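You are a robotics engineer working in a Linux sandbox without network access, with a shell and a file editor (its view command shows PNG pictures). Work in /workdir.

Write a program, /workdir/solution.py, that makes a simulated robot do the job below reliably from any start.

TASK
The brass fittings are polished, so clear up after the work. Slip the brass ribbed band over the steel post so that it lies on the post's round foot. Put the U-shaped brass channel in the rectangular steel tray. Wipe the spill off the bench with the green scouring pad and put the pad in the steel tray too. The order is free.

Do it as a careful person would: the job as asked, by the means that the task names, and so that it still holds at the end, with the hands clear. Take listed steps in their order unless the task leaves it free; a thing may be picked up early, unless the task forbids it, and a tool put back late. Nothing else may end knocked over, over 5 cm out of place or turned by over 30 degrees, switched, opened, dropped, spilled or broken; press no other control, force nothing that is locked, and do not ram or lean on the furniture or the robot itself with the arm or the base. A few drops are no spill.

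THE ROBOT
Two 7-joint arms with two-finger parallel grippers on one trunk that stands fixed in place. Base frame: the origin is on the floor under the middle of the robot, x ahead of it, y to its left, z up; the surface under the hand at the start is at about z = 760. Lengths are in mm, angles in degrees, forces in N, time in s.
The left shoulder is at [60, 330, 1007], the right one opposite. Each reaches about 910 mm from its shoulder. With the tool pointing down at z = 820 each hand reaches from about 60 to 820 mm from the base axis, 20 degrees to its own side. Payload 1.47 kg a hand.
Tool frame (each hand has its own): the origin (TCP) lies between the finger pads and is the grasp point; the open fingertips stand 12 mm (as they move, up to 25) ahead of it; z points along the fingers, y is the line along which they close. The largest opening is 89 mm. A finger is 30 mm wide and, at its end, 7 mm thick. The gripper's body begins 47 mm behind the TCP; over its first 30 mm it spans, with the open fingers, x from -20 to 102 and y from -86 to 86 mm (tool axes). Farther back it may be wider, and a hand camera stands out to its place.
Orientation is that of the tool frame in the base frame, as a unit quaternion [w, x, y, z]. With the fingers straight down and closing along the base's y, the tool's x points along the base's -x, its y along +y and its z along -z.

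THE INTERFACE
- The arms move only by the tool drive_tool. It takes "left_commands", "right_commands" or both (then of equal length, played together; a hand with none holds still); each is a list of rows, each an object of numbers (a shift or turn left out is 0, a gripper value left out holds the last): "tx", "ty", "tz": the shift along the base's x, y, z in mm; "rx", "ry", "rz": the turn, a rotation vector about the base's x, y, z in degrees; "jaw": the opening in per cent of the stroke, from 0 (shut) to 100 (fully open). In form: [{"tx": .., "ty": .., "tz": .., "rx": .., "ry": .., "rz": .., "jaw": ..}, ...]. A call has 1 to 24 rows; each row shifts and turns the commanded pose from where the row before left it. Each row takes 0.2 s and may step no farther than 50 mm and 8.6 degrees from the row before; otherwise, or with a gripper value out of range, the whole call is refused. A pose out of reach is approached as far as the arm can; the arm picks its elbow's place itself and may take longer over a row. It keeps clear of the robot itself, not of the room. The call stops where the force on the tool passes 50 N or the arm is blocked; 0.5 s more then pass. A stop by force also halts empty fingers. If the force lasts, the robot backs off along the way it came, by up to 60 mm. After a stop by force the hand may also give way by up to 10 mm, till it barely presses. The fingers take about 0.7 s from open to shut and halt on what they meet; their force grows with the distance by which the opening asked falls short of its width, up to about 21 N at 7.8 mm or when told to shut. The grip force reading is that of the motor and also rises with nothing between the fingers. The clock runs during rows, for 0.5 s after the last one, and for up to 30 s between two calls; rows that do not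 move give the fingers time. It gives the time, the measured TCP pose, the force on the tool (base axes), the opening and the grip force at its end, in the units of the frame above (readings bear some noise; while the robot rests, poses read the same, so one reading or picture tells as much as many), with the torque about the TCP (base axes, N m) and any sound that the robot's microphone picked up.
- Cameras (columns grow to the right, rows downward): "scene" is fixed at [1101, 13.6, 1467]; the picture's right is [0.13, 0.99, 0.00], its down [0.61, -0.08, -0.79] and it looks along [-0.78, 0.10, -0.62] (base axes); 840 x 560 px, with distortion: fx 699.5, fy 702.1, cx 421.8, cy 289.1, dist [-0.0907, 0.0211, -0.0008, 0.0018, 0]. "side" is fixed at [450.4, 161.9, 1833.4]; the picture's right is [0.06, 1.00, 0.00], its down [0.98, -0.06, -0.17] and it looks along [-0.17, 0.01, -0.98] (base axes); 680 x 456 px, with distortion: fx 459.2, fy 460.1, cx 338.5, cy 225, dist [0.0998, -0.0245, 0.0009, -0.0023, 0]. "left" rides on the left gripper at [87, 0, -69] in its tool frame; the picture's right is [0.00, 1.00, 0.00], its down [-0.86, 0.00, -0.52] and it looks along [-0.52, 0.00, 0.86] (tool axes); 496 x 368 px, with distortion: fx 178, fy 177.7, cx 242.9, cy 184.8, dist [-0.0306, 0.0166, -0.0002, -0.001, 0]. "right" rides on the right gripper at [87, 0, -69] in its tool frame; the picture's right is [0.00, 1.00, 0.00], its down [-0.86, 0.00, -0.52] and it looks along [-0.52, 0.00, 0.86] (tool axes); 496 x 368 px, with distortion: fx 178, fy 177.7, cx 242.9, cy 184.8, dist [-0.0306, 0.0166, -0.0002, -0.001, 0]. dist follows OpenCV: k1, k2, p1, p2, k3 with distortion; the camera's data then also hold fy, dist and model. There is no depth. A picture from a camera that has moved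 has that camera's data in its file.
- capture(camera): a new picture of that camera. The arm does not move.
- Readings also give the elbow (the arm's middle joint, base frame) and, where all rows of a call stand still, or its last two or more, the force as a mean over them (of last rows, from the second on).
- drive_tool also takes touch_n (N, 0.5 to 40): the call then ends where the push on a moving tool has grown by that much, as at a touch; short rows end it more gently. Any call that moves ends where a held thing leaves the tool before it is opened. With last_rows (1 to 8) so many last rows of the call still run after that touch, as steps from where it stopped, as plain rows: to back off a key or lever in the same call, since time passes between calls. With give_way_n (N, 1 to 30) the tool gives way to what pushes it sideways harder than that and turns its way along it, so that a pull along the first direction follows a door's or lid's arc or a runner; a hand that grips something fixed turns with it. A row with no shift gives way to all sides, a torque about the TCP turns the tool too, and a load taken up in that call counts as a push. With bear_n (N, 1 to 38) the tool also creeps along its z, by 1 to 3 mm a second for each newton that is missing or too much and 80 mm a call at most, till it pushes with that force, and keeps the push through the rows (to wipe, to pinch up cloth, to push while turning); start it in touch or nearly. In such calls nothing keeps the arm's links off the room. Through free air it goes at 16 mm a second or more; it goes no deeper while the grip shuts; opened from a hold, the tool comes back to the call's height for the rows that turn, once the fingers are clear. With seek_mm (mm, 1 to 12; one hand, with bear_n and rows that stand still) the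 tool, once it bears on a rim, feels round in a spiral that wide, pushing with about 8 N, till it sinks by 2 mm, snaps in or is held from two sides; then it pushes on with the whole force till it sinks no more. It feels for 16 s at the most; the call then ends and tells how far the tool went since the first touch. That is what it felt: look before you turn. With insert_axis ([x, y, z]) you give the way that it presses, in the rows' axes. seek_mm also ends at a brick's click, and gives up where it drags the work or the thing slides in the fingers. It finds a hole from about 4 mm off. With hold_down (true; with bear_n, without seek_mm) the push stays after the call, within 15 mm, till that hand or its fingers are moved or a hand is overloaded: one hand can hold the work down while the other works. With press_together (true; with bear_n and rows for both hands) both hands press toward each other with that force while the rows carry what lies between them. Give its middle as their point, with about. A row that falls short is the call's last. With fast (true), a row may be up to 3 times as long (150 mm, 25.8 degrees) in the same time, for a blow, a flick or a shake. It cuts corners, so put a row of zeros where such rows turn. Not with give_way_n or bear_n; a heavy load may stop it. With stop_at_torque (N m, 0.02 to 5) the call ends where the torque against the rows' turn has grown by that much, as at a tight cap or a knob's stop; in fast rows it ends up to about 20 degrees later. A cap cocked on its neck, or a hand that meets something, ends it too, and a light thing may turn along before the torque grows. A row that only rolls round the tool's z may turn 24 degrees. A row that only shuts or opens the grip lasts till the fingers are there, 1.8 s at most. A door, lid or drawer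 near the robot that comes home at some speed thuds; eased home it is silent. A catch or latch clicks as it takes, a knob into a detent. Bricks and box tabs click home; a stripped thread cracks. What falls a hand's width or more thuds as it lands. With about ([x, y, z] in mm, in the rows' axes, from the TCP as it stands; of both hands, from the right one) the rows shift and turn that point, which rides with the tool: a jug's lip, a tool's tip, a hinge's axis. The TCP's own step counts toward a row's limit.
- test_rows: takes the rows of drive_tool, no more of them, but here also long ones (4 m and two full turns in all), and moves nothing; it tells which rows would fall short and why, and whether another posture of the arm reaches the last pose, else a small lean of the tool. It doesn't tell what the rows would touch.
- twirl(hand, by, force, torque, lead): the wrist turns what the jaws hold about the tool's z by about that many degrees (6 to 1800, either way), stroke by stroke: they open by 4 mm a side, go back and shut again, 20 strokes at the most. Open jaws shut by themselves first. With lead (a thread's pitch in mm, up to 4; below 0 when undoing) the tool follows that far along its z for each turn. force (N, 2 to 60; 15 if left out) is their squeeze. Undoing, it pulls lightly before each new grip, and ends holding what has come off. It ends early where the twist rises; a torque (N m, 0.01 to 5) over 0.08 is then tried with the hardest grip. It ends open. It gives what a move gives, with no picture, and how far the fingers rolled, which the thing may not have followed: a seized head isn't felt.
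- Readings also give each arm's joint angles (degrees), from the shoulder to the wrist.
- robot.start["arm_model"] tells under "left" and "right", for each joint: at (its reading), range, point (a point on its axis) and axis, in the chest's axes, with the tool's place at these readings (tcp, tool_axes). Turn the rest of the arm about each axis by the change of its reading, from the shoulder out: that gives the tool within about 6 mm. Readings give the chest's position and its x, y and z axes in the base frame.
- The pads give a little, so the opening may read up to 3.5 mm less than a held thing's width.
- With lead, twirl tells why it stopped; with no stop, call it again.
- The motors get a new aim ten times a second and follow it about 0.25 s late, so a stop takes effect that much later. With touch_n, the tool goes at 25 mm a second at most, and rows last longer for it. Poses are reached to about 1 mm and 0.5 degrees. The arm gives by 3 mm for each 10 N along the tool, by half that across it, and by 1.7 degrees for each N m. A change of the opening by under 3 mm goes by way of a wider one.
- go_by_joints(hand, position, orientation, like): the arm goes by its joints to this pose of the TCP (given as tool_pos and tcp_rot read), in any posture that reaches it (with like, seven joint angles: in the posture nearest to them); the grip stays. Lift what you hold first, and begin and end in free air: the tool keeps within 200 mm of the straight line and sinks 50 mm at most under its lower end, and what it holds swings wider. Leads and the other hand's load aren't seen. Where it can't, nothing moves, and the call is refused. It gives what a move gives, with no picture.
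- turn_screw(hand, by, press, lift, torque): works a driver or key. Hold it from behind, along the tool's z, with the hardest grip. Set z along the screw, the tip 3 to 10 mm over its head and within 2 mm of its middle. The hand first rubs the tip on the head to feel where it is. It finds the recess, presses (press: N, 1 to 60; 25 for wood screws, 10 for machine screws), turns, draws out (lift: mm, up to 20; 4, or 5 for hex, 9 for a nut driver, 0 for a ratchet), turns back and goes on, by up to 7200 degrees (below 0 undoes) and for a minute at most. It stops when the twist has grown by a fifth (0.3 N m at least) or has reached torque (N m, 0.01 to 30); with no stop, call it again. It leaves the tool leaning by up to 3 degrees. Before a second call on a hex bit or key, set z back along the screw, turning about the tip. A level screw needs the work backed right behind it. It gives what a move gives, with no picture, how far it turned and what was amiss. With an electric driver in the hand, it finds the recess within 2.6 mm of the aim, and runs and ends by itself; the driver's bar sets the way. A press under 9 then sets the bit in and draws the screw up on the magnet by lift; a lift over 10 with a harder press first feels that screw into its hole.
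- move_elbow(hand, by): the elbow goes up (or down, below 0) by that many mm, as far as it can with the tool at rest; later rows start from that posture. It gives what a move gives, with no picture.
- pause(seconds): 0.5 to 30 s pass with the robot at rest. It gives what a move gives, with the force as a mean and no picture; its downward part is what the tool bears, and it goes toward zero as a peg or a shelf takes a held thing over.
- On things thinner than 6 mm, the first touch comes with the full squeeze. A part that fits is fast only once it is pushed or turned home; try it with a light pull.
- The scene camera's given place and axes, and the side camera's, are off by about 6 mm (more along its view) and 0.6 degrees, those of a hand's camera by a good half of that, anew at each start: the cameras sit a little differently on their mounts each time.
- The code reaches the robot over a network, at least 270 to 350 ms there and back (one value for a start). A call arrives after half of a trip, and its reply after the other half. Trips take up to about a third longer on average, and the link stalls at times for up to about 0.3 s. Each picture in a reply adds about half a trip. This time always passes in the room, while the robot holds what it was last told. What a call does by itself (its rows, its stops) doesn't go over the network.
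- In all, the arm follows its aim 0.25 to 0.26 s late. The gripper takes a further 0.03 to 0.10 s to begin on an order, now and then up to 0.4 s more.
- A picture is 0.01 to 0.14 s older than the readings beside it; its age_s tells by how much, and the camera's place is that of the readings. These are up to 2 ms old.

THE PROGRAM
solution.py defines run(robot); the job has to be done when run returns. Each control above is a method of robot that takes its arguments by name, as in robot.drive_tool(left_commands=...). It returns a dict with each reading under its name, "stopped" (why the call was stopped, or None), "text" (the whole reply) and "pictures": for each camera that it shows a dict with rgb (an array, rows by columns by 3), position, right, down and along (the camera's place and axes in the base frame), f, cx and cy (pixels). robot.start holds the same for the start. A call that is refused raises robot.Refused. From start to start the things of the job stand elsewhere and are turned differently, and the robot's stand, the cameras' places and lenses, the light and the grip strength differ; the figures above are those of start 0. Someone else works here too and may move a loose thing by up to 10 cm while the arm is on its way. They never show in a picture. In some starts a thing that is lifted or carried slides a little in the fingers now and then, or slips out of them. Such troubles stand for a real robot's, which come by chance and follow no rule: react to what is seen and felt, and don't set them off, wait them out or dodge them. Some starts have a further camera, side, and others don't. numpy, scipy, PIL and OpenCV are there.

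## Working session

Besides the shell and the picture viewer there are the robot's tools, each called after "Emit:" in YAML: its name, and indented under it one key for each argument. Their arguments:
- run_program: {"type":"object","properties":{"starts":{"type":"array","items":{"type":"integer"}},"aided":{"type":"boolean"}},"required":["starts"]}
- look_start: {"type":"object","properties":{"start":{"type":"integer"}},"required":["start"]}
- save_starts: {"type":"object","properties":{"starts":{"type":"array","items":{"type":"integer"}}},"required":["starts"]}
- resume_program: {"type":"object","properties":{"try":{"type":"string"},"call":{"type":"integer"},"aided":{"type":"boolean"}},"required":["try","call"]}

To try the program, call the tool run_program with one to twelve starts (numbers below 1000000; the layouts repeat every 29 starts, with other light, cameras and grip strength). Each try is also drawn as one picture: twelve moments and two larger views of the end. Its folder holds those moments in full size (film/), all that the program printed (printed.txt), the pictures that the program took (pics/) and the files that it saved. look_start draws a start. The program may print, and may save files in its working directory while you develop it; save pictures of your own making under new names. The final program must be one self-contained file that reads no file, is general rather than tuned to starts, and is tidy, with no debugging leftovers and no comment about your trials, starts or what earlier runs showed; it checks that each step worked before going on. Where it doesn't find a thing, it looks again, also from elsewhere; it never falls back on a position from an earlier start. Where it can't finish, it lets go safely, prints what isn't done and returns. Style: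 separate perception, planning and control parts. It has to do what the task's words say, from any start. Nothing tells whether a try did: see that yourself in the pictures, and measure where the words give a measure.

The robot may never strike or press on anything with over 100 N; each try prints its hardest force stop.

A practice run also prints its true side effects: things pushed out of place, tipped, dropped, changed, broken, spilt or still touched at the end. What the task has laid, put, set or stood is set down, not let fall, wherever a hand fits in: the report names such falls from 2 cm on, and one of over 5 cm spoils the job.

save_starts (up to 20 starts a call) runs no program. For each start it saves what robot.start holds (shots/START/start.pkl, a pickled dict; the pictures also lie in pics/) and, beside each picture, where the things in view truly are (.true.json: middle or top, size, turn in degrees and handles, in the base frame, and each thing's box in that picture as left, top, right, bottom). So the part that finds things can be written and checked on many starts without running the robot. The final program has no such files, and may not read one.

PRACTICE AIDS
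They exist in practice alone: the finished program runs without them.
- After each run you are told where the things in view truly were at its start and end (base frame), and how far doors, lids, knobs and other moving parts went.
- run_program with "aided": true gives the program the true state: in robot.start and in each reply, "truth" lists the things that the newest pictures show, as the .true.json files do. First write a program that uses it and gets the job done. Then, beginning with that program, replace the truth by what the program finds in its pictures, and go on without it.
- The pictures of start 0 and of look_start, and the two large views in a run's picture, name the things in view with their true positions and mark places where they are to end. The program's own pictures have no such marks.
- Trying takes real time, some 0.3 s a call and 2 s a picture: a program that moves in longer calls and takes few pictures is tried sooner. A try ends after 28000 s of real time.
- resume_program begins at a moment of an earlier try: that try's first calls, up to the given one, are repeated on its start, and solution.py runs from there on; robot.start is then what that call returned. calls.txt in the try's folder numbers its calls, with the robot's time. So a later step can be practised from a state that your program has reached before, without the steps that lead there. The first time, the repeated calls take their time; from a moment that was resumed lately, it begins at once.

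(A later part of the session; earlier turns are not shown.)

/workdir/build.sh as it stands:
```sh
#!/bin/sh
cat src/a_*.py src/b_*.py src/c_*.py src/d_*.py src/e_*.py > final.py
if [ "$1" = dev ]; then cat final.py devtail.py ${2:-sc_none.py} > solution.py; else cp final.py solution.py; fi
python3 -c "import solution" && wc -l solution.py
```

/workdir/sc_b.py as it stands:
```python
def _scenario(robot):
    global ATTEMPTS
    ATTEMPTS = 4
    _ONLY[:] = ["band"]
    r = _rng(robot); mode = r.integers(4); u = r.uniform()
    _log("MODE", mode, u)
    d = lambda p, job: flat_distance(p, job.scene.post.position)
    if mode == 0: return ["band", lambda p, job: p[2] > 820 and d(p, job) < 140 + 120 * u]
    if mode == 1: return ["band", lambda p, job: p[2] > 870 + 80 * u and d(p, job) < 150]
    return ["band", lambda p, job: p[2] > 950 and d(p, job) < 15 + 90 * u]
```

Emit:
run_program:
  starts: [87,88,89,90,91,92,93,94,95,96]
  aided: false

```text
start 87: the program ran to its end; ended at 334 s after 155 calls; force stops 0; side effects: none; picture: runs/022_start87/film.png
truly, at the start (base frame, mm): brass ribbed band middle [399.0, 459.0, 775.0], turned 39.0 degrees; ring post top [500.0, 40.0, 766.0], turned -90.0 degrees; brass channel middle [393.0, 247.0, 780.0], turned 4.0 degrees; steel tray middle [397.0, -144.0, 780.0], turned 14.0 degrees; scouring pad middle [619.0, 369.0, 765.0]; steel tray top [397.0, -144.0, 764.0], turned -76.0 degrees; ring post middle [500.0, 40.0, 843.0], turned -90.0 degrees; stone chip middle [659.0, 409.0, 765.0], turned -161.0 degrees; stone chip middle [617.0, 617.0, 763.0], turned 69.0 degrees; stone chip middle [648.0, 266.0, 767.0], turned -33.0 degrees; stone chip middle [668.0, 282.0, 764.0], turned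 -17.0 degrees; sheet offcut middle [602.0, 652.0, 761.0], turned -90.0 degrees; stone chip middle [715.0, 365.0, 762.0], turned -72.0 degrees; stone chip middle [640.0, 628.0, 764.0], turned -32.0 degrees; stone chip middle [701.0, 308.0, 763.0], turned -40.0 degrees; stone chip middle [660.0, 230.0, 768.0], turned -59.0 degrees
truly, at the end (base frame, mm): brass ribbed band middle [501.0, 41.0, 781.0], turned 25.0 degrees; ring post top [500.0, 40.0, 766.0], turned -90.0 degrees; brass channel middle [339.0, -160.0, 784.0], turned 14.0 degrees; steel tray middle [397.0, -144.0, 780.0], turned 14.0 degrees; scouring pad middle [447.0, -140.0, 771.0]; steel tray top [397.0, -144.0, 764.0], turned -76.0 degrees; stone chip middle [659.0, 410.0, 764.0], turned -166.0 degrees; stone chip middle [658.0, 344.0, 763.0], turned -125.0 degrees; stone chip middle [648.0, 266.0, 767.0], turned -33.0 degrees; stone chip middle [668.0, 282.0, 764.0], turned -17.0 degrees; stone chip middle [617.0, 617.0, 763.0], turned 69.0 degrees; stone chip middle [715.0, 365.0, 762.0], turned -72.0 degrees; stone chip middle [701.0, 308.0, 763.0], turned -40.0 degrees; stone chip middle [660.0, 230.0, 768.0], turned -59.0 degrees; sheet offcut middle [602.0, 652.0, 761.0], turned -90.0 degrees; stone chip middle [640.0, 628.0, 764.0], turned -32.0 degrees
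The job is done.

start 88: the program ran to its end; ended at 341 s after 154 calls; force stops 0; side effects: none; picture: runs/022_start88/film.png
truly, at the start (base frame, mm): brass ribbed band middle [406.0, 499.0, 775.0], turned 8.0 degrees; ring post top [600.0, 40.0, 766.0], turned -90.0 degrees; brass channel middle [416.0, 335.0, 780.0], turned 59.0 degrees; steel tray middle [508.0, -196.0, 780.0], turned -178.0 degrees; scouring pad middle [720.0, 369.0, 765.0]; steel tray top [508.0, -196.0, 764.0], turned 92.0 degrees; ring post middle [600.0, 40.0, 843.0], turned -90.0 degrees; rusty plate middle [746.0, 17.0, 761.0], turned -90.0 degrees; scrap plate middle [746.0, 108.0, 761.0], turned -90.0 degrees
truly, at the end (base frame, mm): brass ribbed band middle [601.0, 44.0, 781.0], turned -2.0 degrees; ring post top [600.0, 40.0, 766.0], turned -90.0 degrees; brass channel middle [449.0, -195.0, 784.0], turned 2.0 degrees; steel tray middle [508.0, -196.0, 780.0], turned -178.0 degrees; scouring pad middle [553.0, -192.0, 771.0]; steel tray top [508.0, -196.0, 764.0], turned 92.0 degrees; stone chip middle [759.0, 409.0, 764.0], turned -163.0 degrees; stone chip middle [758.0, 344.0, 763.0], turned -125.0 degrees; stone chip middle [717.0, 617.0, 763.0], turned 69.0 degrees; stone chip middle [748.0, 265.0, 767.0], turned -33.0 degrees; stone chip middle [768.0, 282.0, 764.0], turned -17.0 degrees; sheet offcut middle [703.0, 652.0, 761.0], turned -90.0 degrees; stone chip middle [741.0, 628.0, 764.0], turned -32.0 degrees; stone chip middle [760.0, 230.0, 768.0], turned -59.0 degrees; stone chip middle [815.0, 364.0, 762.0], turned -72.0 degrees; stone chip middle [801.0, 308.0, 763.0], turned -40.0 degrees
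The job is done.

start 89: the program ran to its end; ended at 356 s after 159 calls; force stops 0; side effects: none; picture: runs/022_start89/film.png
truly, at the start (base frame, mm): brass ribbed band middle [557.0, 228.0, 775.0], turned 66.0 degrees; ring post top [550.0, 90.0, 766.0], turned -90.0 degrees; brass channel middle [417.0, 319.0, 780.0], turned 89.0 degrees; steel tray middle [469.0, -164.0, 780.0], turned 146.0 degrees; scouring pad middle [670.0, 419.0, 765.0]; steel tray top [469.0, -164.0, 764.0], turned 56.0 degrees; ring post middle [550.0, 90.0, 843.0], turned -90.0 degrees; rusty plate middle [696.0, 68.0, 761.0], turned -90.0 degrees; polish tin middle [700.0, -290.0, 774.0], turned -90.0 degrees; angle iron middle [699.0, 241.0, 777.0], turned 171.0 degrees; stone chip middle [698.0, 315.0, 767.0], turned -33.0 degrees; stone chip middle [710.0, 280.0, 768.0], turned -59.0 degrees; scrap plate middle [696.0, 158.0, 761.0], turned -90.0 degrees
truly, at the end (base frame, mm): brass ribbed band middle [550.0, 93.0, 781.0], turned 54.0 degrees; ring post top [550.0, 90.0, 766.0], turned -90.0 degrees; brass channel middle [423.0, -126.0, 784.0], turned -35.0 degrees; steel tray middle [469.0, -164.0, 780.0], turned 146.0 degrees; scouring pad middle [501.0, -190.0, 770.0]; steel tray top [469.0, -164.0, 764.0], turned 56.0 degrees; stone chip middle [708.0, 394.0, 763.0], turned -125.0 degrees; stone chip middle [709.0, 459.0, 764.0], turned -163.0 degrees; stone chip middle [698.0, 315.0, 767.0], turned -33.0 degrees; stone chip middle [718.0, 332.0, 764.0], turned -17.0 degrees; stone chip middle [710.0, 280.0, 768.0], turned -59.0 degrees; stone chip middle [751.0, 358.0, 763.0], turned -40.0 degrees; angle iron middle [699.0, 241.0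, 777.0], turned 171.0 degrees; stone chip middle [765.0, 415.0, 762.0], turned -72.0 degrees; stone chip middle [745.0, 309.0, 763.0], turned 16.0 degrees; stone chip middle [767.0, 329.0, 763.0], turned -1.0 degrees
The job is done.

start 90: the program ran to its end; ended at 388 s after 166 calls; force stops 0; side effects: none; picture: runs/022_start90/film.png
truly, at the start (base frame, mm): brass ribbed band middle [517.0, 572.0, 775.0], turned -123.0 degrees; ring post top [500.0, 90.0, 766.0], turned -90.0 degrees; brass channel middle [515.0, 209.0, 780.0], turned 1.0 degrees; steel tray middle [420.0, -154.0, 780.0], turned -24.0 degrees; scouring pad middle [620.0, 419.0, 765.0]; steel tray top [420.0, -154.0, 764.0], turned -114.0 degrees; ring post middle [500.0, 90.0, 843.0], turned -90.0 degrees; rusty plate middle [646.0, 68.0, 761.0], turned -90.0 degrees; scrap plate middle [646.0, 158.0, 761.0], turned -90.0 degrees; polish tin middle [650.0, -290.0, 774.0], turned -90.0 degrees; angle iron middle [649.0, 241.0, 777.0], turned 171.0 degrees; cement flake middle [776.0, 100.0, 762.0], turned 13.0 degrees; cement flake middle [798.0, 46.0, 762.0], turned 48.0 degrees; cement flake middle [770.0, 125.0, 761.0], turned 40.0 degrees; cement flake middle [808.0, 10.0, 761.0], turned 71.0 degrees
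truly, at the end (base frame, mm): brass ribbed band middle [500.0, 90.0, 781.0], turned -133.0 degrees; ring post top [500.0, 90.0, 766.0], turned -90.0 degrees; brass channel middle [366.0, -126.0, 784.0], turned -24.0 degrees; steel tray middle [420.0, -154.0, 780.0], turned -24.0 degrees; scouring pad middle [472.0, -182.0, 772.0]; steel tray top [420.0, -154.0, 764.0], turned -114.0 degrees; stone chip middle [658.0, 394.0, 763.0], turned -125.0 degrees; stone chip middle [659.0, 459.0, 764.0], turned -163.0 degrees; stone chip middle [648.0, 315.0, 767.0], turned -33.0 degrees; stone chip middle [668.0, 332.0, 764.0], turned -17.0 degrees; stone chip middle [660.0, 280.0, 768.0], turned -59.0 degrees; stone chip middle [701.0, 358.0, 763.0], turned -40.0 degrees; stone chip middle [695.0, 309.0, 763.0], turned 16.0 degrees; angle iron middle [649.0, 241.0, 777.0], turned 171.0 degrees; stone chip middle [717.0, 329.0, 763.0], turned -1.0 degrees; stone chip middle [699.0, 277.0, 765.0], turned -80.0 degrees
The job is done.

start 91: the program ran to its end; ended at 352 s after 168 calls; force stops 0; side effects: none; picture: runs/022_start91/film.png
truly, at the start (base frame, mm): brass ribbed band middle [503.0, 472.0, 775.0], turned 74.0 degrees; ring post top [550.0, 40.0, 766.0], turned -90.0 degrees; brass channel middle [387.0, 313.0, 780.0], turned 16.0 degrees; steel tray middle [430.0, -163.0, 780.0], turned 171.0 degrees; scouring pad middle [670.0, 369.0, 765.0]; steel tray top [430.0, -163.0, 764.0], turned 81.0 degrees; ring post middle [550.0, 40.0, 843.0], turned -90.0 degrees; rusty plate middle [696.0, 18.0, 761.0], turned -90.0 degrees; stone chip middle [709.0, 408.0, 765.0], turned -161.0 degrees; stone chip middle [698.0, 265.0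, 767.0], turned -33.0 degrees; stone chip middle [718.0, 282.0, 764.0], turned -17.0 degrees; stone chip middle [667.0, 617.0, 763.0], turned 69.0 degrees; stone chip middle [710.0, 230.0, 768.0], turned -59.0 degrees; stone chip middle [751.0, 308.0, 763.0], turned -40.0 degrees; stone chip middle [765.0, 365.0, 762.0], turned -72.0 degrees; sheet offcut middle [653.0, 652.0, 761.0], turned -90.0 degrees
truly, at the end (base frame, mm): brass ribbed band middle [550.0, 43.0, 781.0], turned 64.0 degrees; ring post top [550.0, 40.0, 766.0], turned -90.0 degrees; brass channel middle [372.0, -152.0, 784.0], turned -9.0 degrees; steel tray middle [430.0, -163.0, 780.0], turned 171.0 degrees; scouring pad middle [485.0, -181.0, 773.0]; steel tray top [430.0, -163.0, 764.0], turned 81.0 degrees; stone chip middle [709.0, 409.0, 764.0], turned -162.0 degrees; stone chip middle [708.0, 344.0, 763.0], turned -125.0 degrees; stone chip middle [698.0, 265.0, 767.0], turned -33.0 degrees; stone chip middle [667.0, 617.0, 763.0], turned 69.0 degrees; stone chip middle [718.0, 282.0, 764.0], turned -17.0 degrees; sheet offcut middle [653.0, 652.0, 761.0], turned -90.0 degrees; stone chip middle [765.0, 365.0, 762.0], turned -72.0 degrees; stone chip middle [751.0, 308.0, 763.0], turned -40.0 degrees; stone chip middle [710.0, 230.0, 768.0], turned -59.0 degrees; stone chip middle [691.0, 628.0, 764.0], turned -32.0 degrees
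The job is done.

start 92: the program ran to its end; ended at 315 s after 148 calls; force stops 0; side effects: none; picture: runs/022_start92/film.png
truly, at the start (base frame, mm): brass ribbed band middle [477.0, 463.0, 775.0], turned 134.0 degrees; ring post top [500.0, 90.0, 766.0], turned -90.0 degrees; brass channel middle [346.0, 300.0, 780.0], turned -144.0 degrees; steel tray middle [406.0, -181.0, 780.0], turned 3.0 degrees; scouring pad middle [620.0, 419.0, 765.0]; steel tray top [406.0, -181.0, 764.0], turned -87.0 degrees; ring post middle [500.0, 90.0, 843.0], turned -90.0 degrees; rusty plate middle [646.0, 68.0, 761.0], turned -90.0 degrees; angle iron middle [649.0, 241.0, 777.0], turned 171.0 degrees; stone chip middle [648.0, 315.0, 767.0], turned -33.0 degrees; stone chip middle [660.0, 280.0, 768.0], turned -59.0 degrees; scrap plate middle [646.0, 158.0, 761.0], turned -90.0 degrees; stone chip middle [668.0, 332.0, 764.0], turned -17.0 degrees
truly, at the end (base frame, mm): brass ribbed band middle [500.0, 92.0, 781.0], turned 128.0 degrees; ring post top [500.0, 90.0, 766.0], turned -90.0 degrees; brass channel middle [346.0, -182.0, 784.0], turned -177.0 degrees; steel tray middle [406.0, -181.0, 780.0], turned 3.0 degrees; scouring pad middle [446.0, -183.0, 772.0]; steel tray top [406.0, -181.0, 764.0], turned -87.0 degrees; stone chip middle [658.0, 394.0, 763.0], turned -125.0 degrees; stone chip middle [659.0, 459.0, 764.0], turned -165.0 degrees; stone chip middle [648.0, 315.0, 767.0], turned -33.0 degrees; stone chip middle [668.0, 332.0, 764.0], turned -17.0 degrees; stone chip middle [660.0, 280.0, 768.0], turned -59.0 degrees; stone chip middle [701.0, 358.0, 763.0], turned -40.0 degrees; stone chip middle [715.0, 415.0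, 762.0], turned -72.0 degrees; stone chip middle [695.0, 309.0, 763.0], turned 16.0 degrees; angle iron middle [649.0, 241.0, 777.0], turned 171.0 degrees; stone chip middle [717.0, 329.0, 763.0], turned -1.0 degrees
The job is done.

start 93: the program ran to its end; ended at 315 s after 150 calls; force stops 0; side effects: none; picture: runs/022_start93/film.png
truly, at the start (base frame, mm): brass ribbed band middle [551.0, 527.0, 775.0], turned -34.0 degrees; ring post top [550.0, 40.0, 766.0], turned -90.0 degrees; brass channel middle [401.0, 258.0, 780.0], turned 100.0 degrees; steel tray middle [450.0, -174.0, 780.0], turned 19.0 degrees; scouring pad middle [669.0, 369.0, 765.0]; steel tray top [450.0, -174.0, 764.0], turned -71.0 degrees; ring post middle [550.0, 40.0, 843.0], turned -90.0 degrees; rusty plate middle [696.0, 18.0, 761.0], turned -90.0 degrees; scrap plate middle [696.0, 108.0, 761.0], turned -90.0 degrees; stone chip middle [709.0, 409.0, 765.0], turned -161.0 degrees; angle iron middle [699.0, 191.0, 777.0], turned 171.0 degrees; stone chip middle [698.0, 266.0, 767.0], turned -33.0 degrees; stone chip middle [718.0, 282.0, 764.0], turned -17.0 degrees; stone chip middle [667.0, 617.0, 763.0], turned 69.0 degrees; stone chip middle [710.0, 230.0, 768.0], turned -59.0 degrees; stone chip middle [751.0, 308.0, 763.0], turned -40.0 degrees
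truly, at the end (base frame, mm): brass ribbed band middle [549.0, 44.0, 781.0], turned -49.0 degrees; ring post top [550.0, 40.0, 766.0], turned -90.0 degrees; brass channel middle [396.0, -190.0, 784.0], turned 19.0 degrees; steel tray middle [450.0, -174.0, 780.0], turned 20.0 degrees; scouring pad middle [499.0, -163.0, 772.0]; steel tray top [450.0, -174.0, 764.0], turned -70.0 degrees; stone chip middle [709.0, 409.0, 764.0], turned -163.0 degrees; stone chip middle [708.0, 345.0, 763.0], turned -125.0 degrees; stone chip middle [698.0, 266.0, 767.0], turned -33.0 degrees; stone chip middle [667.0, 617.0, 763.0], turned 69.0 degrees; stone chip middle [718.0, 282.0, 764.0], turned -17.0 degrees; sheet offcut middle [652.0, 652.0, 761.0], turned -90.0 degrees; stone chip middle [710.0, 230.0, 768.0], turned -59.0 degrees; stone chip middle [690.0, 628.0, 764.0], turned -32.0 degrees; angle iron middle [699.0, 191.0, 777.0], turned 171.0 degrees; stone chip middle [767.0, 279.0, 763.0], turned -1.0 degrees
The job is done.

start 94: the program ran to its end; ended at 328 s after 153 calls; force stops 0; side effects: none; picture: runs/022_start94/film.png
truly, at the start (base frame, mm): brass ribbed band middle [537.0, 311.0, 775.0], turned 122.0 degrees; ring post top [550.0, 90.0, 766.0], turned -90.0 degrees; brass channel middle [403.0, 326.0, 780.0], turned -3.0 degrees; steel tray middle [477.0, -188.0, 780.0], turned -9.0 degrees; scouring pad middle [670.0, 419.0, 765.0]; steel tray top [477.0, -188.0, 764.0], turned -99.0 degrees; ring post middle [550.0, 90.0, 843.0], turned -90.0 degrees; stone chip middle [698.0, 315.0, 767.0], turned -33.0 degrees; stone chip middle [710.0, 280.0, 768.0], turned -59.0 degrees; angle iron middle [699.0, 241.0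, 777.0], turned 171.0 degrees; stone chip middle [718.0, 332.0, 764.0], turned -17.0 degrees; stone chip middle [709.0, 458.0, 765.0], turned -161.0 degrees; stone chip middle [745.0, 309.0, 763.0], turned 16.0 degrees; stone chip middle [751.0, 358.0, 763.0], turned -40.0 degrees; stone chip middle [749.0, 277.0, 765.0], turned -80.0 degrees; scrap plate middle [696.0, 158.0, 761.0], turned -90.0 degrees
truly, at the end (base frame, mm): brass ribbed band middle [552.0, 91.0, 781.0], turned 116.0 degrees; ring post top [550.0, 90.0, 766.0], turned -90.0 degrees; brass channel middle [419.0, -177.0, 784.0], turned -9.0 degrees; steel tray middle [477.0, -188.0, 780.0], turned -9.0 degrees; scouring pad middle [518.0, -192.0, 771.0]; steel tray top [477.0, -188.0, 764.0], turned -99.0 degrees; stone chip middle [708.0, 394.0, 763.0], turned -125.0 degrees; stone chip middle [709.0, 460.0, 764.0], turned -166.0 degrees; stone chip middle [698.0, 315.0, 767.0], turned -33.0 degrees; stone chip middle [718.0, 332.0, 764.0], turned -17.0 degrees; stone chip middle [710.0, 280.0, 768.0], turned -59.0 degrees; stone chip middle [751.0, 358.0, 763.0], turned -40.0 degrees; angle iron middle [699.0, 241.0, 777.0], turned 171.0 degrees; stone chip middle [745.0, 309.0, 763.0], turned 16.0 degrees; stone chip middle [767.0, 329.0, 763.0], turned -1.0 degrees; stone chip middle [749.0, 277.0, 765.0], turned -80.0 degrees
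The job is done.

start 95: the program ran to its end; ended at 346 s after 158 calls; force stops 0; side effects: none; picture: runs/022_start95/film.png
truly, at the start (base frame, mm): brass ribbed band middle [449.0, 514.0, 775.0], turned 82.0 degrees; ring post top [550.0, 140.0, 766.0], turned -90.0 degrees; brass channel middle [548.0, 260.0, 780.0], turned 23.0 degrees; steel tray middle [467.0, -114.0, 780.0], turned -133.0 degrees; scouring pad middle [669.0, 469.0, 765.0]; steel tray top [467.0, -114.0, 764.0], turned 137.0 degrees; ring post middle [550.0, 140.0, 843.0], turned -90.0 degrees; rusty plate middle [696.0, 118.0, 761.0], turned -90.0 degrees; polish tin middle [700.0, -240.0, 774.0], turned -90.0 degrees; scrap plate middle [696.0, 208.0, 761.0], turned -90.0 degrees; cement flake middle [794.0, 70.0, 762.0], turned 29.0 degrees
truly, at the end (base frame, mm): brass ribbed band middle [550.0, 141.0, 781.0], turned 80.0 degrees; ring post top [550.0, 140.0, 766.0], turned -90.0 degrees; brass channel middle [508.0, -68.0, 784.0], turned 48.0 degrees; steel tray middle [467.0, -114.0, 780.0], turned -133.0 degrees; scouring pad middle [441.0, -156.0, 773.0]; steel tray top [467.0, -114.0, 764.0], turned 137.0 degrees; stone chip middle [698.0, 366.0, 767.0], turned -33.0 degrees; stone chip middle [708.0, 445.0, 763.0], turned -125.0 degrees; stone chip middle [718.0, 382.0, 764.0], turned -17.0 degrees; stone chip middle [710.0, 330.0, 768.0], turned -59.0 degrees; stone chip middle [709.0, 510.0, 764.0], turned -165.0 degrees; angle iron middle [699.0, 291.0, 777.0], turned 171.0 degrees; ring post middle [550.0, 140.0, 843.0], turned -90.0 degrees; stone chip middle [751.0, 408.0, 763.0], turned -40.0 degrees; stone chip middle [745.0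, 359.0, 763.0], turned 16.0 degrees; stone chip middle [749.0, 327.0, 765.0], turned -80.0 degrees
The job is done.

start 96: the program ran to its end; ended at 327 s after 149 calls; force stops 0; side effects: none; picture: runs/022_start96/film.png
truly, at the start (base frame, mm): brass ribbed band middle [460.0, 545.0, 775.0], turned -31.0 degrees; ring post top [550.0, 90.0, 766.0], turned -90.0 degrees; brass channel middle [363.0, 402.0, 780.0], turned -146.0 degrees; steel tray middle [459.0, -185.0, 780.0], turned -94.0 degrees; scouring pad middle [670.0, 419.0, 765.0]; steel tray top [459.0, -185.0, 764.0], turned 176.0 degrees; ring post middle [550.0, 90.0, 843.0], turned -90.0 degrees; rusty plate middle [696.0, 68.0, 761.0], turned -90.0 degrees; stone chip middle [698.0, 315.0, 767.0], turned -33.0 degrees
truly, at the end (base frame, mm): brass ribbed band middle [549.0, 92.0, 781.0], turned -37.0 degrees; ring post top [550.0, 90.0, 766.0], turned -90.0 degrees; brass channel middle [464.0, -125.0, 784.0], turned 86.0 degrees; steel tray middle [459.0, -185.0, 780.0], turned -94.0 degrees; scouring pad middle [448.0, -221.0, 771.0]; steel tray top [459.0, -185.0, 764.0], turned 176.0 degrees; stone chip middle [708.0, 394.0, 763.0], turned -125.0 degrees; stone chip middle [709.0, 459.0, 764.0], turned -162.0 degrees; stone chip middle [698.0, 315.0, 767.0], turned -33.0 degrees; stone chip middle [718.0, 332.0, 764.0], turned -17.0 degrees; stone chip middle [710.0, 280.0, 768.0], turned -59.0 degrees; stone chip middle [751.0, 358.0, 763.0], turned -40.0 degrees; angle iron middle [699.0, 241.0, 777.0], turned 171.0 degrees; stone chip middle [765.0, 415.0, 762.0], turned -72.0 degrees; stone chip middle [745.0, 309.0, 763.0], turned 16.0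 degrees; stone chip middle [767.0, 329.0, 763.0], turned -1.0 degrees
The job is done.
```

```bash
cd /workdir && for r in runs/022_*; do echo "$r wet: $(grep -h '^   wet' $r/log.txt | awk '{print $2}' | tr '\n' ' ') setbacks: $(grep -c SETBACK $r/log.txt) pinch $(grep -h "bear_n': 8.0} \[0\]" $r/log.txt | sed -E 's/.* op ([0-9.]+) ([0-9.]+).*/\1,\2/') $(grep -h "held" $r/log.txt | sed -E 's/.*(s=.*)/\1/')"; done; ./build.sh dev sc_b.py
```

```text
runs/022_start87 wet: 6716 1150 0  setbacks: 0 pinch 9.8,26.4 s=0.53 moved [-3.5  0.   0.7] turned [ 1.6 -5.1 -0.1]
runs/022_start88 wet: 6968 1535 16  setbacks: 0 pinch 9.5,27.8 s=0.56 moved [-0.1 -0.   0.7] turned [-0.4 -1.8  0. ]
runs/022_start89 wet: 6635 356 34 0  setbacks: 0 pinch 10.8,26.9 s=0.56 moved [-3.2  0.   0.5] turned [-1.1 -1.7  0. ]
runs/022_start90 wet: 6914 1059 33 0  setbacks: 0 pinch 9.6,27.5 s=0.59 moved [-2.4  0.   0.4] turned [-0.1 -2.1  0. ]
runs/022_start91 wet: 6882 1633 398 0  setbacks: 0 pinch 10.0,26.1 s=0.56 moved [-0.5  0.   0.8] turned [-0.8 -2.1  0. ]
runs/022_start92 wet: 6477 987 0  setbacks: 0 pinch 9.5,27.6 s=0.56 moved [-3.8 -0.   1.1] turned [-0.2 -2.7  0. ]
runs/022_start93 wet: 6703 1398 0  setbacks: 0 pinch 9.5,26.6 s=0.60 moved [-2.1  0.  -0.3] turned [-3.9 -2.7  0.1]
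runs/022_start94 wet: 6819 1365 0  setbacks: 0 pinch 10.4,23.7 s=0.57 moved [-1.7  0.  -0.8] turned [-0.4 -1.   0. ]
runs/022_start95 wet: 6901 1268 0  setbacks: 0 pinch 9.6,25.8 s=0.61 moved [-4.  -0.   0.6] turned [-2.2 -2.7  0.1]
runs/022_start96 wet: 6820 1123 0  setbacks: 0 pinch 8.9,25.6 s=0.60 moved [-0.3 -0.  -0.4] turned [ 0.1 -1.5 -0. ]
1715 solution.py
```

Emit:
run_program:
  starts: [35,36,37,38,39,40,97,98]
  aided: true

```text
start 35: the program ran to its end; ended at 223 s after 99 calls; force stops 0; side effects: none; picture: runs/023_start35/film.png
truly, at the start (base frame, mm): brass ribbed band middle [551.0, 527.0, 775.0], turned -34.0 degrees; ring post top [550.0, 40.0, 766.0], turned -90.0 degrees; brass channel middle [401.0, 258.0, 780.0], turned 99.0 degrees; steel tray middle [450.0, -174.0, 780.0], turned 19.0 degrees; scouring pad middle [670.0, 369.0, 765.0]; steel tray top [450.0, -174.0, 764.0], turned -71.0 degrees; ring post middle [550.0, 40.0, 843.0], turned -90.0 degrees; rusty plate middle [696.0, 18.0, 761.0], turned -90.0 degrees; stone chip middle [698.0, 265.0, 767.0], turned -33.0 degrees; angle iron middle [699.0, 191.0, 777.0], turned 171.0 degrees; stone chip middle [710.0, 230.0, 768.0], turned -59.0 degrees; stone chip middle [708.0, 344.0, 763.0], turned -125.0 degrees; stone chip middle [718.0, 282.0, 764.0], turned -17.0 degrees; scrap plate middle [696.0, 108.0, 761.0], turned -90.0 degrees; stone chip middle [709.0, 408.0, 765.0], turned -161.0 degrees; stone chip middle [745.0, 259.0, 763.0], turned 16.0 degrees
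truly, at the end (base frame, mm): brass ribbed band middle [549.0, 42.0, 781.0], turned 16.0 degrees; ring post top [550.0, 40.0, 766.0], turned -90.0 degrees; brass channel middle [401.0, 258.0, 780.0], turned 99.0 degrees; steel tray middle [450.0, -174.0, 780.0], turned 19.0 degrees; scouring pad middle [670.0, 369.0, 765.0]; steel tray top [450.0, -174.0, 764.0], turned -71.0 degrees; stone chip middle [709.0, 408.0, 765.0], turned -161.0 degrees; stone chip middle [708.0, 344.0, 763.0], turned -125.0 degrees; stone chip middle [698.0, 265.0, 767.0], turned -33.0 degrees; stone chip middle [667.0, 617.0, 763.0], turned 69.0 degrees; stone chip middle [718.0, 282.0, 764.0], turned -17.0 degrees; sheet offcut middle [653.0, 652.0, 761.0], turned -90.0 degrees; stone chip middle [765.0, 365.0, 762.0], turned -72.0 degrees; stone chip middle [751.0, 308.0, 763.0], turned -40.0 degrees; stone chip middle [710.0, 230.0, 768.0], turned -59.0 degrees; stone chip middle [691.0, 628.0, 764.0], turned -32.0 degrees
Setback: the band has slipped from the fingers
The job is done.

start 36: the program ran to its end; ended at 335 s after 137 calls; force stops 0; side effects: none; picture: runs/023_start36/film.png
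truly, at the start (base frame, mm): brass ribbed band middle [537.0, 311.0, 775.0], turned 122.0 degrees; ring post top [550.0, 90.0, 766.0], turned -90.0 degrees; brass channel middle [403.0, 326.0, 780.0], turned -3.0 degrees; steel tray middle [477.0, -188.0, 780.0], turned -9.0 degrees; scouring pad middle [669.0, 419.0, 765.0]; steel tray top [477.0, -188.0, 764.0], turned -99.0 degrees; ring post middle [550.0, 90.0, 843.0], turned -90.0 degrees; stone chip middle [698.0, 316.0, 767.0], turned -33.0 degrees; angle iron middle [699.0, 241.0, 777.0], turned 171.0 degrees; stone chip middle [710.0, 280.0, 768.0], turned -59.0 degrees; stone chip middle [718.0, 332.0, 764.0], turned -17.0 degrees; stone chip middle [709.0, 459.0, 765.0], turned -161.0 degrees; scrap plate middle [696.0, 158.0, 761.0], turned -90.0 degrees; rusty plate middle [696.0, 68.0, 761.0], turned -90.0 degrees; stone chip middle [745.0, 309.0, 763.0], turned 16.0 degrees; stone chip middle [749.0, 277.0, 765.0], turned -80.0 degrees
truly, at the end (base frame, mm): brass ribbed band middle [549.0, 95.0, 781.0], turned -68.0 degrees; ring post top [550.0, 90.0, 766.0], turned -90.0 degrees; brass channel middle [403.0, 326.0, 780.0], turned -3.0 degrees; steel tray middle [477.0, -188.0, 780.0], turned -9.0 degrees; scouring pad middle [669.0, 419.0, 765.0]; steel tray top [477.0, -188.0, 764.0], turned -99.0 degrees; stone chip middle [709.0, 459.0, 765.0], turned -161.0 degrees; stone chip middle [698.0, 316.0, 767.0], turned -33.0 degrees; stone chip middle [718.0, 332.0, 764.0], turned -17.0 degrees; stone chip middle [707.0, 277.0, 768.0], turned -61.0 degrees; stone chip middle [751.0, 358.0, 763.0], turned -40.0 degrees; angle iron middle [699.0, 241.0, 777.0], turned 171.0 degrees; stone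 chip middle [765.0, 415.0, 762.0], turned -72.0 degrees; stone chip middle [745.0, 309.0, 763.0], turned 16.0 degrees; stone chip middle [767.0, 329.0, 763.0], turned -1.0 degrees; stone chip middle [749.0, 277.0, 765.0], turned -80.0 degrees
Setback: the band has slipped from the fingers
Setback: from close by the band doesn't lie as it seemed to
The job is done.

start 37: the program ran to its end; ended at 273 s after 106 calls; force stops 0; side effects: none; picture: runs/023_start37/film.png
truly, at the start (base frame, mm): brass ribbed band middle [449.0, 514.0, 775.0], turned 82.0 degrees; ring post top [550.0, 140.0, 766.0], turned -90.0 degrees; brass channel middle [548.0, 260.0, 780.0], turned 23.0 degrees; steel tray middle [467.0, -114.0, 780.0], turned -133.0 degrees; scouring pad middle [670.0, 469.0, 765.0]; steel tray top [467.0, -114.0, 764.0], turned 137.0 degrees; ring post middle [550.0, 140.0, 843.0], turned -90.0 degrees; stone chip middle [698.0, 365.0, 767.0], turned -33.0 degrees; angle iron middle [699.0, 291.0, 777.0], turned 171.0 degrees; stone chip middle [710.0, 330.0, 768.0], turned -59.0 degrees; stone chip middle [718.0, 382.0, 764.0], turned -17.0 degrees; scrap plate middle [696.0, 208.0, 761.0], turned -90.0 degrees; stone chip middle [745.0, 359.0, 763.0], turned 16.0 degrees
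truly, at the end (base frame, mm): brass ribbed band middle [548.0, 140.0, 781.0], turned 31.0 degrees; ring post top [550.0, 140.0, 766.0], turned -90.0 degrees; brass channel middle [548.0, 260.0, 780.0], turned 23.0 degrees; steel tray middle [467.0, -114.0, 780.0], turned -133.0 degrees; scouring pad middle [670.0, 469.0, 765.0]; steel tray top [467.0, -114.0, 764.0], turned 137.0 degrees; stone chip middle [698.0, 365.0, 767.0], turned -33.0 degrees; stone chip middle [718.0, 382.0, 764.0], turned -17.0 degrees; stone chip middle [710.0, 330.0, 768.0], turned -59.0 degrees; stone chip middle [709.0, 508.0, 765.0], turned -161.0 degrees; angle iron middle [699.0, 291.0, 777.0], turned 171.0 degrees; ring post middle [550.0, 140.0, 843.0], turned -90.0 degrees; stone chip middle [745.0, 359.0, 763.0], turned 16.0 degrees; stone chip middle [749.0, 327.0, 765.0], turned -80.0 degrees; stone chip middle [767.0, 379.0, 763.0], turned -1.0 degrees; scrap plate middle [696.0, 208.0, 761.0], turned -90.0 degrees
Setback: the band has slipped from the fingers
The job is done.

start 38: the program ran to its end; ended at 207 s after 97 calls; force stops 0; side effects: none; picture: runs/023_start38/film.png
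truly, at the start (base frame, mm): brass ribbed band middle [460.0, 545.0, 775.0], turned -31.0 degrees; ring post top [550.0, 90.0, 766.0], turned -90.0 degrees; brass channel middle [363.0, 402.0, 780.0], turned -146.0 degrees; steel tray middle [459.0, -185.0, 780.0], turned -94.0 degrees; scouring pad middle [670.0, 419.0, 765.0]; steel tray top [459.0, -185.0, 764.0], turned 176.0 degrees; ring post middle [550.0, 90.0, 843.0], turned -90.0 degrees; stone chip middle [709.0, 458.0, 765.0], turned -161.0 degrees; rusty plate middle [696.0, 68.0, 761.0], turned -90.0 degrees; stone chip middle [667.0, 667.0, 763.0], turned 69.0 degrees; sheet offcut middle [653.0, 702.0, 761.0], turned -90.0 degrees; stone chip middle [698.0, 315.0, 767.0], turned -33.0 degrees; stone chip middle [691.0, 678.0, 764.0], turned -32.0 degrees; stone chip middle [718.0, 332.0, 764.0], turned -17.0 degrees; scrap plate middle [696.0, 158.0, 761.0], turned -90.0 degrees; stone chip middle [710.0, 280.0, 768.0], turned -59.0 degrees
truly, at the end (base frame, mm): brass ribbed band middle [550.0, 91.0, 781.0], turned -42.0 degrees; ring post top [550.0, 90.0, 766.0], turned -90.0 degrees; brass channel middle [363.0, 402.0, 780.0], turned -146.0 degrees; steel tray middle [459.0, -185.0, 780.0], turned -94.0 degrees; scouring pad middle [670.0, 419.0, 765.0]; steel tray top [459.0, -185.0, 764.0], turned 176.0 degrees; stone chip middle [709.0, 458.0, 765.0], turned -161.0 degrees; stone chip middle [698.0, 315.0, 767.0], turned -33.0 degrees; stone chip middle [718.0, 332.0, 764.0], turned -17.0 degrees; stone chip middle [710.0, 280.0, 768.0], turned -59.0 degrees; stone chip middle [751.0, 358.0, 763.0], turned -40.0 degrees; angle iron middle [699.0, 241.0, 777.0], turned 171.0 degrees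; stone chip middle [765.0, 415.0, 762.0], turned -72.0 degrees; stone chip middle [745.0, 309.0, 763.0], turned 16.0 degrees; stone chip middle [767.0, 329.0, 763.0], turned -1.0 degrees; stone chip middle [749.0, 277.0, 765.0], turned -80.0 degrees
Setback: the band has slipped from the fingers
The job is done.

start 39: the program ran to its end; ended at 224 s after 102 calls; force stops 0; side effects: scourer was laid on the spill, not wiped over it; picture: runs/023_start39/film.png
truly, at the start (base frame, mm): brass ribbed band middle [459.0, 405.0, 775.0], turned -59.0 degrees; ring post top [600.0, 90.0, 766.0], turned -90.0 degrees; brass channel middle [567.0, 282.0, 780.0], turned 92.0 degrees; steel tray middle [513.0, -164.0, 780.0], turned 120.0 degrees; scouring pad middle [720.0, 419.0, 765.0]; steel tray top [513.0, -164.0, 764.0], turned 30.0 degrees; ring post middle [600.0, 90.0, 843.0], turned -90.0 degrees; stone chip middle [759.0, 458.0, 765.0], turned -161.0 degrees; stone chip middle [748.0, 315.0, 767.0], turned -33.0 degrees; stone chip middle [768.0, 332.0, 764.0], turned -17.0 degrees; stone chip middle [760.0, 280.0, 768.0], turned -59.0 degrees
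truly, at the end (base frame, mm): brass ribbed band middle [600.0, 97.0, 781.0], turned -42.0 degrees; ring post top [600.0, 90.0, 766.0], turned -90.0 degrees; brass channel middle [564.0, 282.0, 780.0], turned 89.0 degrees; steel tray middle [513.0, -164.0, 780.0], turned 120.0 degrees; scouring pad middle [721.0, 425.0, 765.0]; steel tray top [513.0, -164.0, 764.0], turned 30.0 degrees; stone chip middle [761.0, 463.0, 764.0], turned -172.0 degrees; stone chip middle [751.0, 315.0, 767.0], turned -33.0 degrees; stone chip middle [768.0, 332.0, 764.0], turned -17.0 degrees; stone chip middle [760.0, 280.0, 768.0], turned -59.0 degrees; angle iron middle [749.0, 241.0, 777.0], turned 170.0 degrees; ring post middle [600.0, 90.0, 843.0], turned -90.0 degrees; stone chip middle [801.0, 358.0, 763.0], turned -40.0 degrees; stone chip middle [795.0, 309.0, 763.0], turned 16.0 degrees; stone chip middle [717.0, 667.0, 763.0], turned 69.0 degrees; stone chip middle [817.0, 329.0, 763.0], turned -1.0 degrees
Setback: the band has slipped from the fingers
The job is done.

start 40: the program ran to its end; ended at 305 s after 125 calls; force stops 0; side effects: ribbed band was dropped, not set down; picture: runs/023_start40/film.png
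truly, at the start (base frame, mm): brass ribbed band middle [554.0, 586.0, 775.0], turned -67.0 degrees; ring post top [550.0, 90.0, 766.0], turned -90.0 degrees; brass channel middle [539.0, 213.0, 780.0], turned -65.0 degrees; steel tray middle [425.0, -147.0, 780.0], turned 55.0 degrees; scouring pad middle [670.0, 419.0, 765.0]; steel tray top [425.0, -147.0, 764.0], turned -35.0 degrees; ring post middle [550.0, 90.0, 843.0], turned -90.0 degrees; rusty plate middle [696.0, 68.0, 761.0], turned -90.0 degrees; polish tin middle [700.0, -290.0, 774.0], turned -90.0 degrees; stone chip middle [698.0, 315.0, 767.0], turned -33.0 degrees; scrap plate middle [696.0, 158.0, 761.0], turned -90.0 degrees; angle iron middle [699.0, 241.0, 777.0], turned 171.0 degrees; stone chip middle [710.0, 280.0, 768.0], turned -59.0 degrees; stone chip middle [708.0, 394.0, 763.0], turned -125.0 degrees; cement flake middle [795.0, 20.0, 762.0], turned 29.0 degrees; stone chip middle [718.0, 332.0, 764.0], turned -17.0 degrees
truly, at the end (base frame, mm): brass ribbed band middle [540.0, 2.0, 775.0], turned 45.0 degrees; ring post top [550.0, 90.0, 766.0], turned -90.0 degrees; brass channel middle [539.0, 213.0, 780.0], turned -65.0 degrees; steel tray middle [425.0, -147.0, 780.0], turned 55.0 degrees; scouring pad middle [670.0, 419.0, 765.0]; steel tray top [425.0, -147.0, 764.0], turned -35.0 degrees; stone chip middle [708.0, 394.0, 763.0], turned -125.0 degrees; stone chip middle [709.0, 458.0, 765.0], turned -161.0 degrees; stone chip middle [698.0, 315.0, 767.0], turned -33.0 degrees; stone chip middle [718.0, 332.0, 764.0], turned -17.0 degrees; stone chip middle [710.0, 280.0, 768.0], turned -59.0 degrees; stone chip middle [751.0, 358.0, 763.0], turned -40.0 degrees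; angle iron middle [699.0, 241.0, 777.0], turned 171.0 degrees; stone chip middle [765.0, 415.0, 762.0], turned -72.0 degrees; stone chip middle [745.0, 309.0, 763.0], turned 16.0 degrees; stone chip middle [767.0, 329.0, 763.0], turned -1.0 degrees
Setback: the band has slipped from the fingers
Setback: the hand isn't where it was sent
Setback: the hand was stopped: it fell short
Setback: the hand was stopped: it fell short
Not done: the band isn't on the post.

start 97: the program ran to its end; ended at 319 s after 140 calls; force stops 0; side effects: none; picture: runs/023_start97/film.png
truly, at the start (base frame, mm): brass ribbed band middle [459.0, 405.0, 775.0], turned -59.0 degrees; ring post top [600.0, 90.0, 766.0], turned -90.0 degrees; brass channel middle [567.0, 282.0, 780.0], turned 92.0 degrees; steel tray middle [513.0, -164.0, 780.0], turned 120.0 degrees; scouring pad middle [719.0, 419.0, 765.0]; steel tray top [513.0, -164.0, 764.0], turned 30.0 degrees; ring post middle [600.0, 90.0, 843.0], turned -90.0 degrees; rusty plate middle [746.0, 68.0, 761.0], turned -90.0 degrees; polish tin middle [750.0, -290.0, 774.0], turned -90.0 degrees
truly, at the end (base frame, mm): brass ribbed band middle [601.0, 94.0, 781.0], turned 131.0 degrees; ring post top [600.0, 90.0, 766.0], turned -90.0 degrees; brass channel middle [567.0, 282.0, 780.0], turned 92.0 degrees; steel tray middle [513.0, -164.0, 780.0], turned 120.0 degrees; scouring pad middle [719.0, 419.0, 765.0]; steel tray top [513.0, -164.0, 764.0], turned 30.0 degrees; stone chip middle [759.0, 459.0, 765.0], turned -161.0 degrees; stone chip middle [748.0, 316.0, 767.0], turned -33.0 degrees; stone chip middle [768.0, 332.0, 764.0], turned -17.0 degrees; stone chip middle [760.0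, 280.0, 768.0], turned -59.0 degrees; angle iron middle [749.0, 241.0, 777.0], turned 171.0 degrees; ring post middle [600.0, 90.0, 843.0], turned -90.0 degrees; stone chip middle [801.0, 358.0, 763.0], turned -40.0 degrees; stone chip middle [795.0, 309.0, 763.0], turned 16.0 degrees; stone chip middle [815.0, 415.0, 762.0], turned -72.0 degrees; stone chip middle [717.0, 667.0, 763.0], turned 69.0 degrees
Setback: the band has slipped from the fingers
Setback: from close by the band doesn't lie as it seemed to
The job is done.

start 98: the program ran to its end; ended at 246 s after 104 calls; force stops 0; side effects: none; picture: runs/023_start98/film.png
truly, at the start (base frame, mm): brass ribbed band middle [554.0, 586.0, 775.0], turned -67.0 degrees; ring post top [550.0, 90.0, 766.0], turned -90.0 degrees; brass channel middle [539.0, 213.0, 780.0], turned -65.0 degrees; steel tray middle [425.0, -147.0, 780.0], turned 55.0 degrees; scouring pad middle [669.0, 419.0, 765.0]; steel tray top [425.0, -147.0, 764.0], turned -35.0 degrees; ring post middle [550.0, 90.0, 843.0], turned -90.0 degrees; rusty plate middle [696.0, 68.0, 761.0], turned -90.0 degrees; scrap plate middle [696.0, 158.0, 761.0], turned -90.0 degrees; angle iron middle [699.0, 241.0, 777.0], turned 171.0 degrees; polish tin middle [700.0, -290.0, 774.0], turned -90.0 degrees
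truly, at the end (base frame, mm): brass ribbed band middle [543.0, 89.0, 781.0], turned -122.0 degrees; ring post top [550.0, 90.0, 766.0], turned -90.0 degrees; brass channel middle [539.0, 213.0, 780.0], turned -65.0 degrees; steel tray middle [425.0, -147.0, 780.0], turned 55.0 degrees; scouring pad middle [669.0, 419.0, 765.0]; steel tray top [425.0, -147.0, 764.0], turned -35.0 degrees; stone chip middle [709.0, 459.0, 765.0], turned -161.0 degrees; stone chip middle [698.0, 316.0, 767.0], turned -33.0 degrees; stone chip middle [718.0, 332.0, 764.0], turned -17.0 degrees; stone chip middle [710.0, 280.0, 768.0], turned -59.0 degrees; angle iron middle [699.0, 241.0, 777.0], turned 171.0 degrees; stone chip middle [767.0, 329.0, 763.0], turned -1.0 degrees; stone chip middle [749.0, 277.0, 765.0], turned -80.0 degrees; stone chip middle [667.0, 667.0, 763.0], turned 69.0 degrees; ring post middle [550.0, 90.0, 843.0], turned -90.0 degrees; sheet offcut middle [652.0, 702.0, 761.0], turned -90.0 degrees
Setback: the band has slipped from the fingers
The job is done.
```

```bash
cd /workdir && grep -n "DROPPED\|SETBACK\|plan_\|find band" runs/023_start40/log.txt | cut -c1-260; n=$(grep -n "SETBACK the hand isn't" runs/023_start40/log.txt | cut -d: -f1); sed -n "$((n-14)),$((n+3))p" runs/023_start40/log.txt | cut -c1-230
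```

```text
24:   find band [554.4 585.8 775. ] yaw 0 up 1.00 s=0.92 ERR [ 0.4 -0.2  0. ] 67 [1.7s]
33:   find band [554.3 585.9 775. ] yaw 0 up 1.00 s=0.93 ERR [ 0.3 -0.1  0. ] 67 [0.4s]
36:   plan_band_grasp [0.1s] Grasp(name='band', pose=Pose(([554.1, 587.4, 782.3]), yaw=-80.0, tilt=43.0), opening=89.0, width=81.0)
49:   plan_threading [0.1s] (Pose(([546.4,  88.7, 787.3]), yaw=-340.0, tilt=47.0), Pose(([424.2,  44.2, 968. ]), yaw=-340.0, tilt=47.0))
50:   plan_route [0.1s] [Pose(([554.1, 587.4, 837.3]), yaw=(-80.0), tilt=(43.0)), Pose(([379.4, 160.3, 837.3]), yaw=(-280.0288043707978), tilt=(46.0773662210892)), Pose(([367.5, 116.5, 837.3]), yaw=(-299.6894136267867), tilt=(46.37983713271979)), Pose(([366.6,
59:DROPPED band [479.7  63.4 968.7]
60:SETBACK the band has slipped from the fingers
81:   find band [540.1   2.6 775. ] yaw 0 up 1.00 s=0.95 ERR [0.1 0.6 0. ] -45 [1.8s]
90:   find band [539.2   2.5 775. ] yaw 0 up 1.00 s=0.94 ERR [-0.8  0.5  0. ] -45 [0.5s]
93:   plan_band_grasp [0.1s] Grasp(name='band', pose=Pose(([538.5,   1.2, 782.3]), yaw=-300.0, tilt=43.0), opening=89.0, width=81.0)
99:SETBACK the hand isn't where it was sent
117:   find band [539.9   2.9 775. ] yaw 0 up 1.00 s=0.94 ERR [-0.1  0.9  0. ] -45 [2.0s]
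126:   find band [539.3   2.3 775. ] yaw 0 up 1.00 s=0.94 ERR [-0.7  0.3  0. ] -45 [0.4s]
129:   plan_band_grasp [0.1s] Grasp(name='band', pose=Pose(([538.5,   1. , 782.3]), yaw=-300.0, tilt=43.0), opening=89.0, width=81.0)
133:SETBACK the hand was stopped: it fell short
150:   find band [540.2   2.5 775. ] yaw 0 up 1.00 s=0.95 ERR [0.2 0.5 0. ] -45 [1.8s]
159:   find band [539.7   2.5 775. ] yaw 0 up 1.00 s=0.94 ERR [-0.3  0.5  0. ] -45 [0.3s]
162:   plan_band_grasp [0.1s] Grasp(name='band', pose=Pose(([538.9,   1.2, 782.3]), yaw=-300.0, tilt=43.0), opening=89.0, width=81.0)
166:SETBACK the hand was stopped: it fell short
183:   find band [540.5   2.8 775. ] yaw 0 up 1.00 s=0.95 ERR [0.5 0.8 0. ] -45 [1.9s]
   spill (6568.75, array([419.1, 170.6, 760. ])) edge 324.0
55 t=149 drive 12   [554.8 -22.4 991.6] F [ 1.   0.3 -0.1] op 88.9 0.0 [ 14  30  30  76 -15  78 -20] 
56 capture left
57 t=154 drive 20   [558.2  28.4 990.6] F [0.3 0.1 1.2] op 88.9 0.0 [22 22 11 85 -4 74 90] 
58 capture left
   find band [539.2   2.5 775. ] yaw 0 up 1.00 s=0.94 ERR [-0.8  0.5  0. ] -45 [0.5s]
59 capture scene
   find post [550.6  90.1 766. ] yaw 0 up 1.00 s=0.74 ERR [  0.6   0.1 -77. ] -90 [0.1s]
   plan_band_grasp [0.1s] Grasp(name='band', pose=Pose(([538.5,   1.2, 782.3]), yaw=-300.0, tilt=43.0), opening=89.0, width=81.0)
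60 t=157 drive 1  [100.0] [558.1  28.5 990.4] F [ 0.1  0.1 -0.8] op 88.9 0.0 [22 22 11 85 -4 74 90] 
61 t=162 drive 24   [546.8  15.7 990.2] F [ 0.  -0.2 -0.2] op 88.9 0.2 [ 31  61  15  18 -14 124   0] 
62 t=164 drive 7   [541.7  10.8 991. ] F [ 0.5 -1.1  0.6] op 88.9 0.1 [ 49  43 -12  53 -14 104 -36] 
63 t=166 drive 4   [543.    9.6 858.4] F [ 0.  -0.2  0.2] op 88.9 0.1 [ 48  46 -10  70 -14  86 -30] 
64 t=167 drive 3   [542.8  10.3 843.5] F [ 1.   0.5 -0.5] op 88.9 0.1 [ 48  46 -10  71 -14  84 -29] 
SETBACK the hand isn't where it was sent
65 t=169 drive 5   [542.2  12.4 989.7] F [ 0.2  0.4 -1.3] op 88.9 0.1 [ 48  43 -10  54 -15 104 -36] 
66 t=172 drive 8   [542.7  10.9 991.3] F [ 0.4  0.2 -0.2] op 88.9 0.0 [ 28  38  -2  59  17 100 -53] 
67 t=173 drive 3   [ 543.2   12.2 1060. ] F [ 0.   0.4 -0.3] op 88.9 0.0 [ 26  44  -1  37  17 115 -49] 
```

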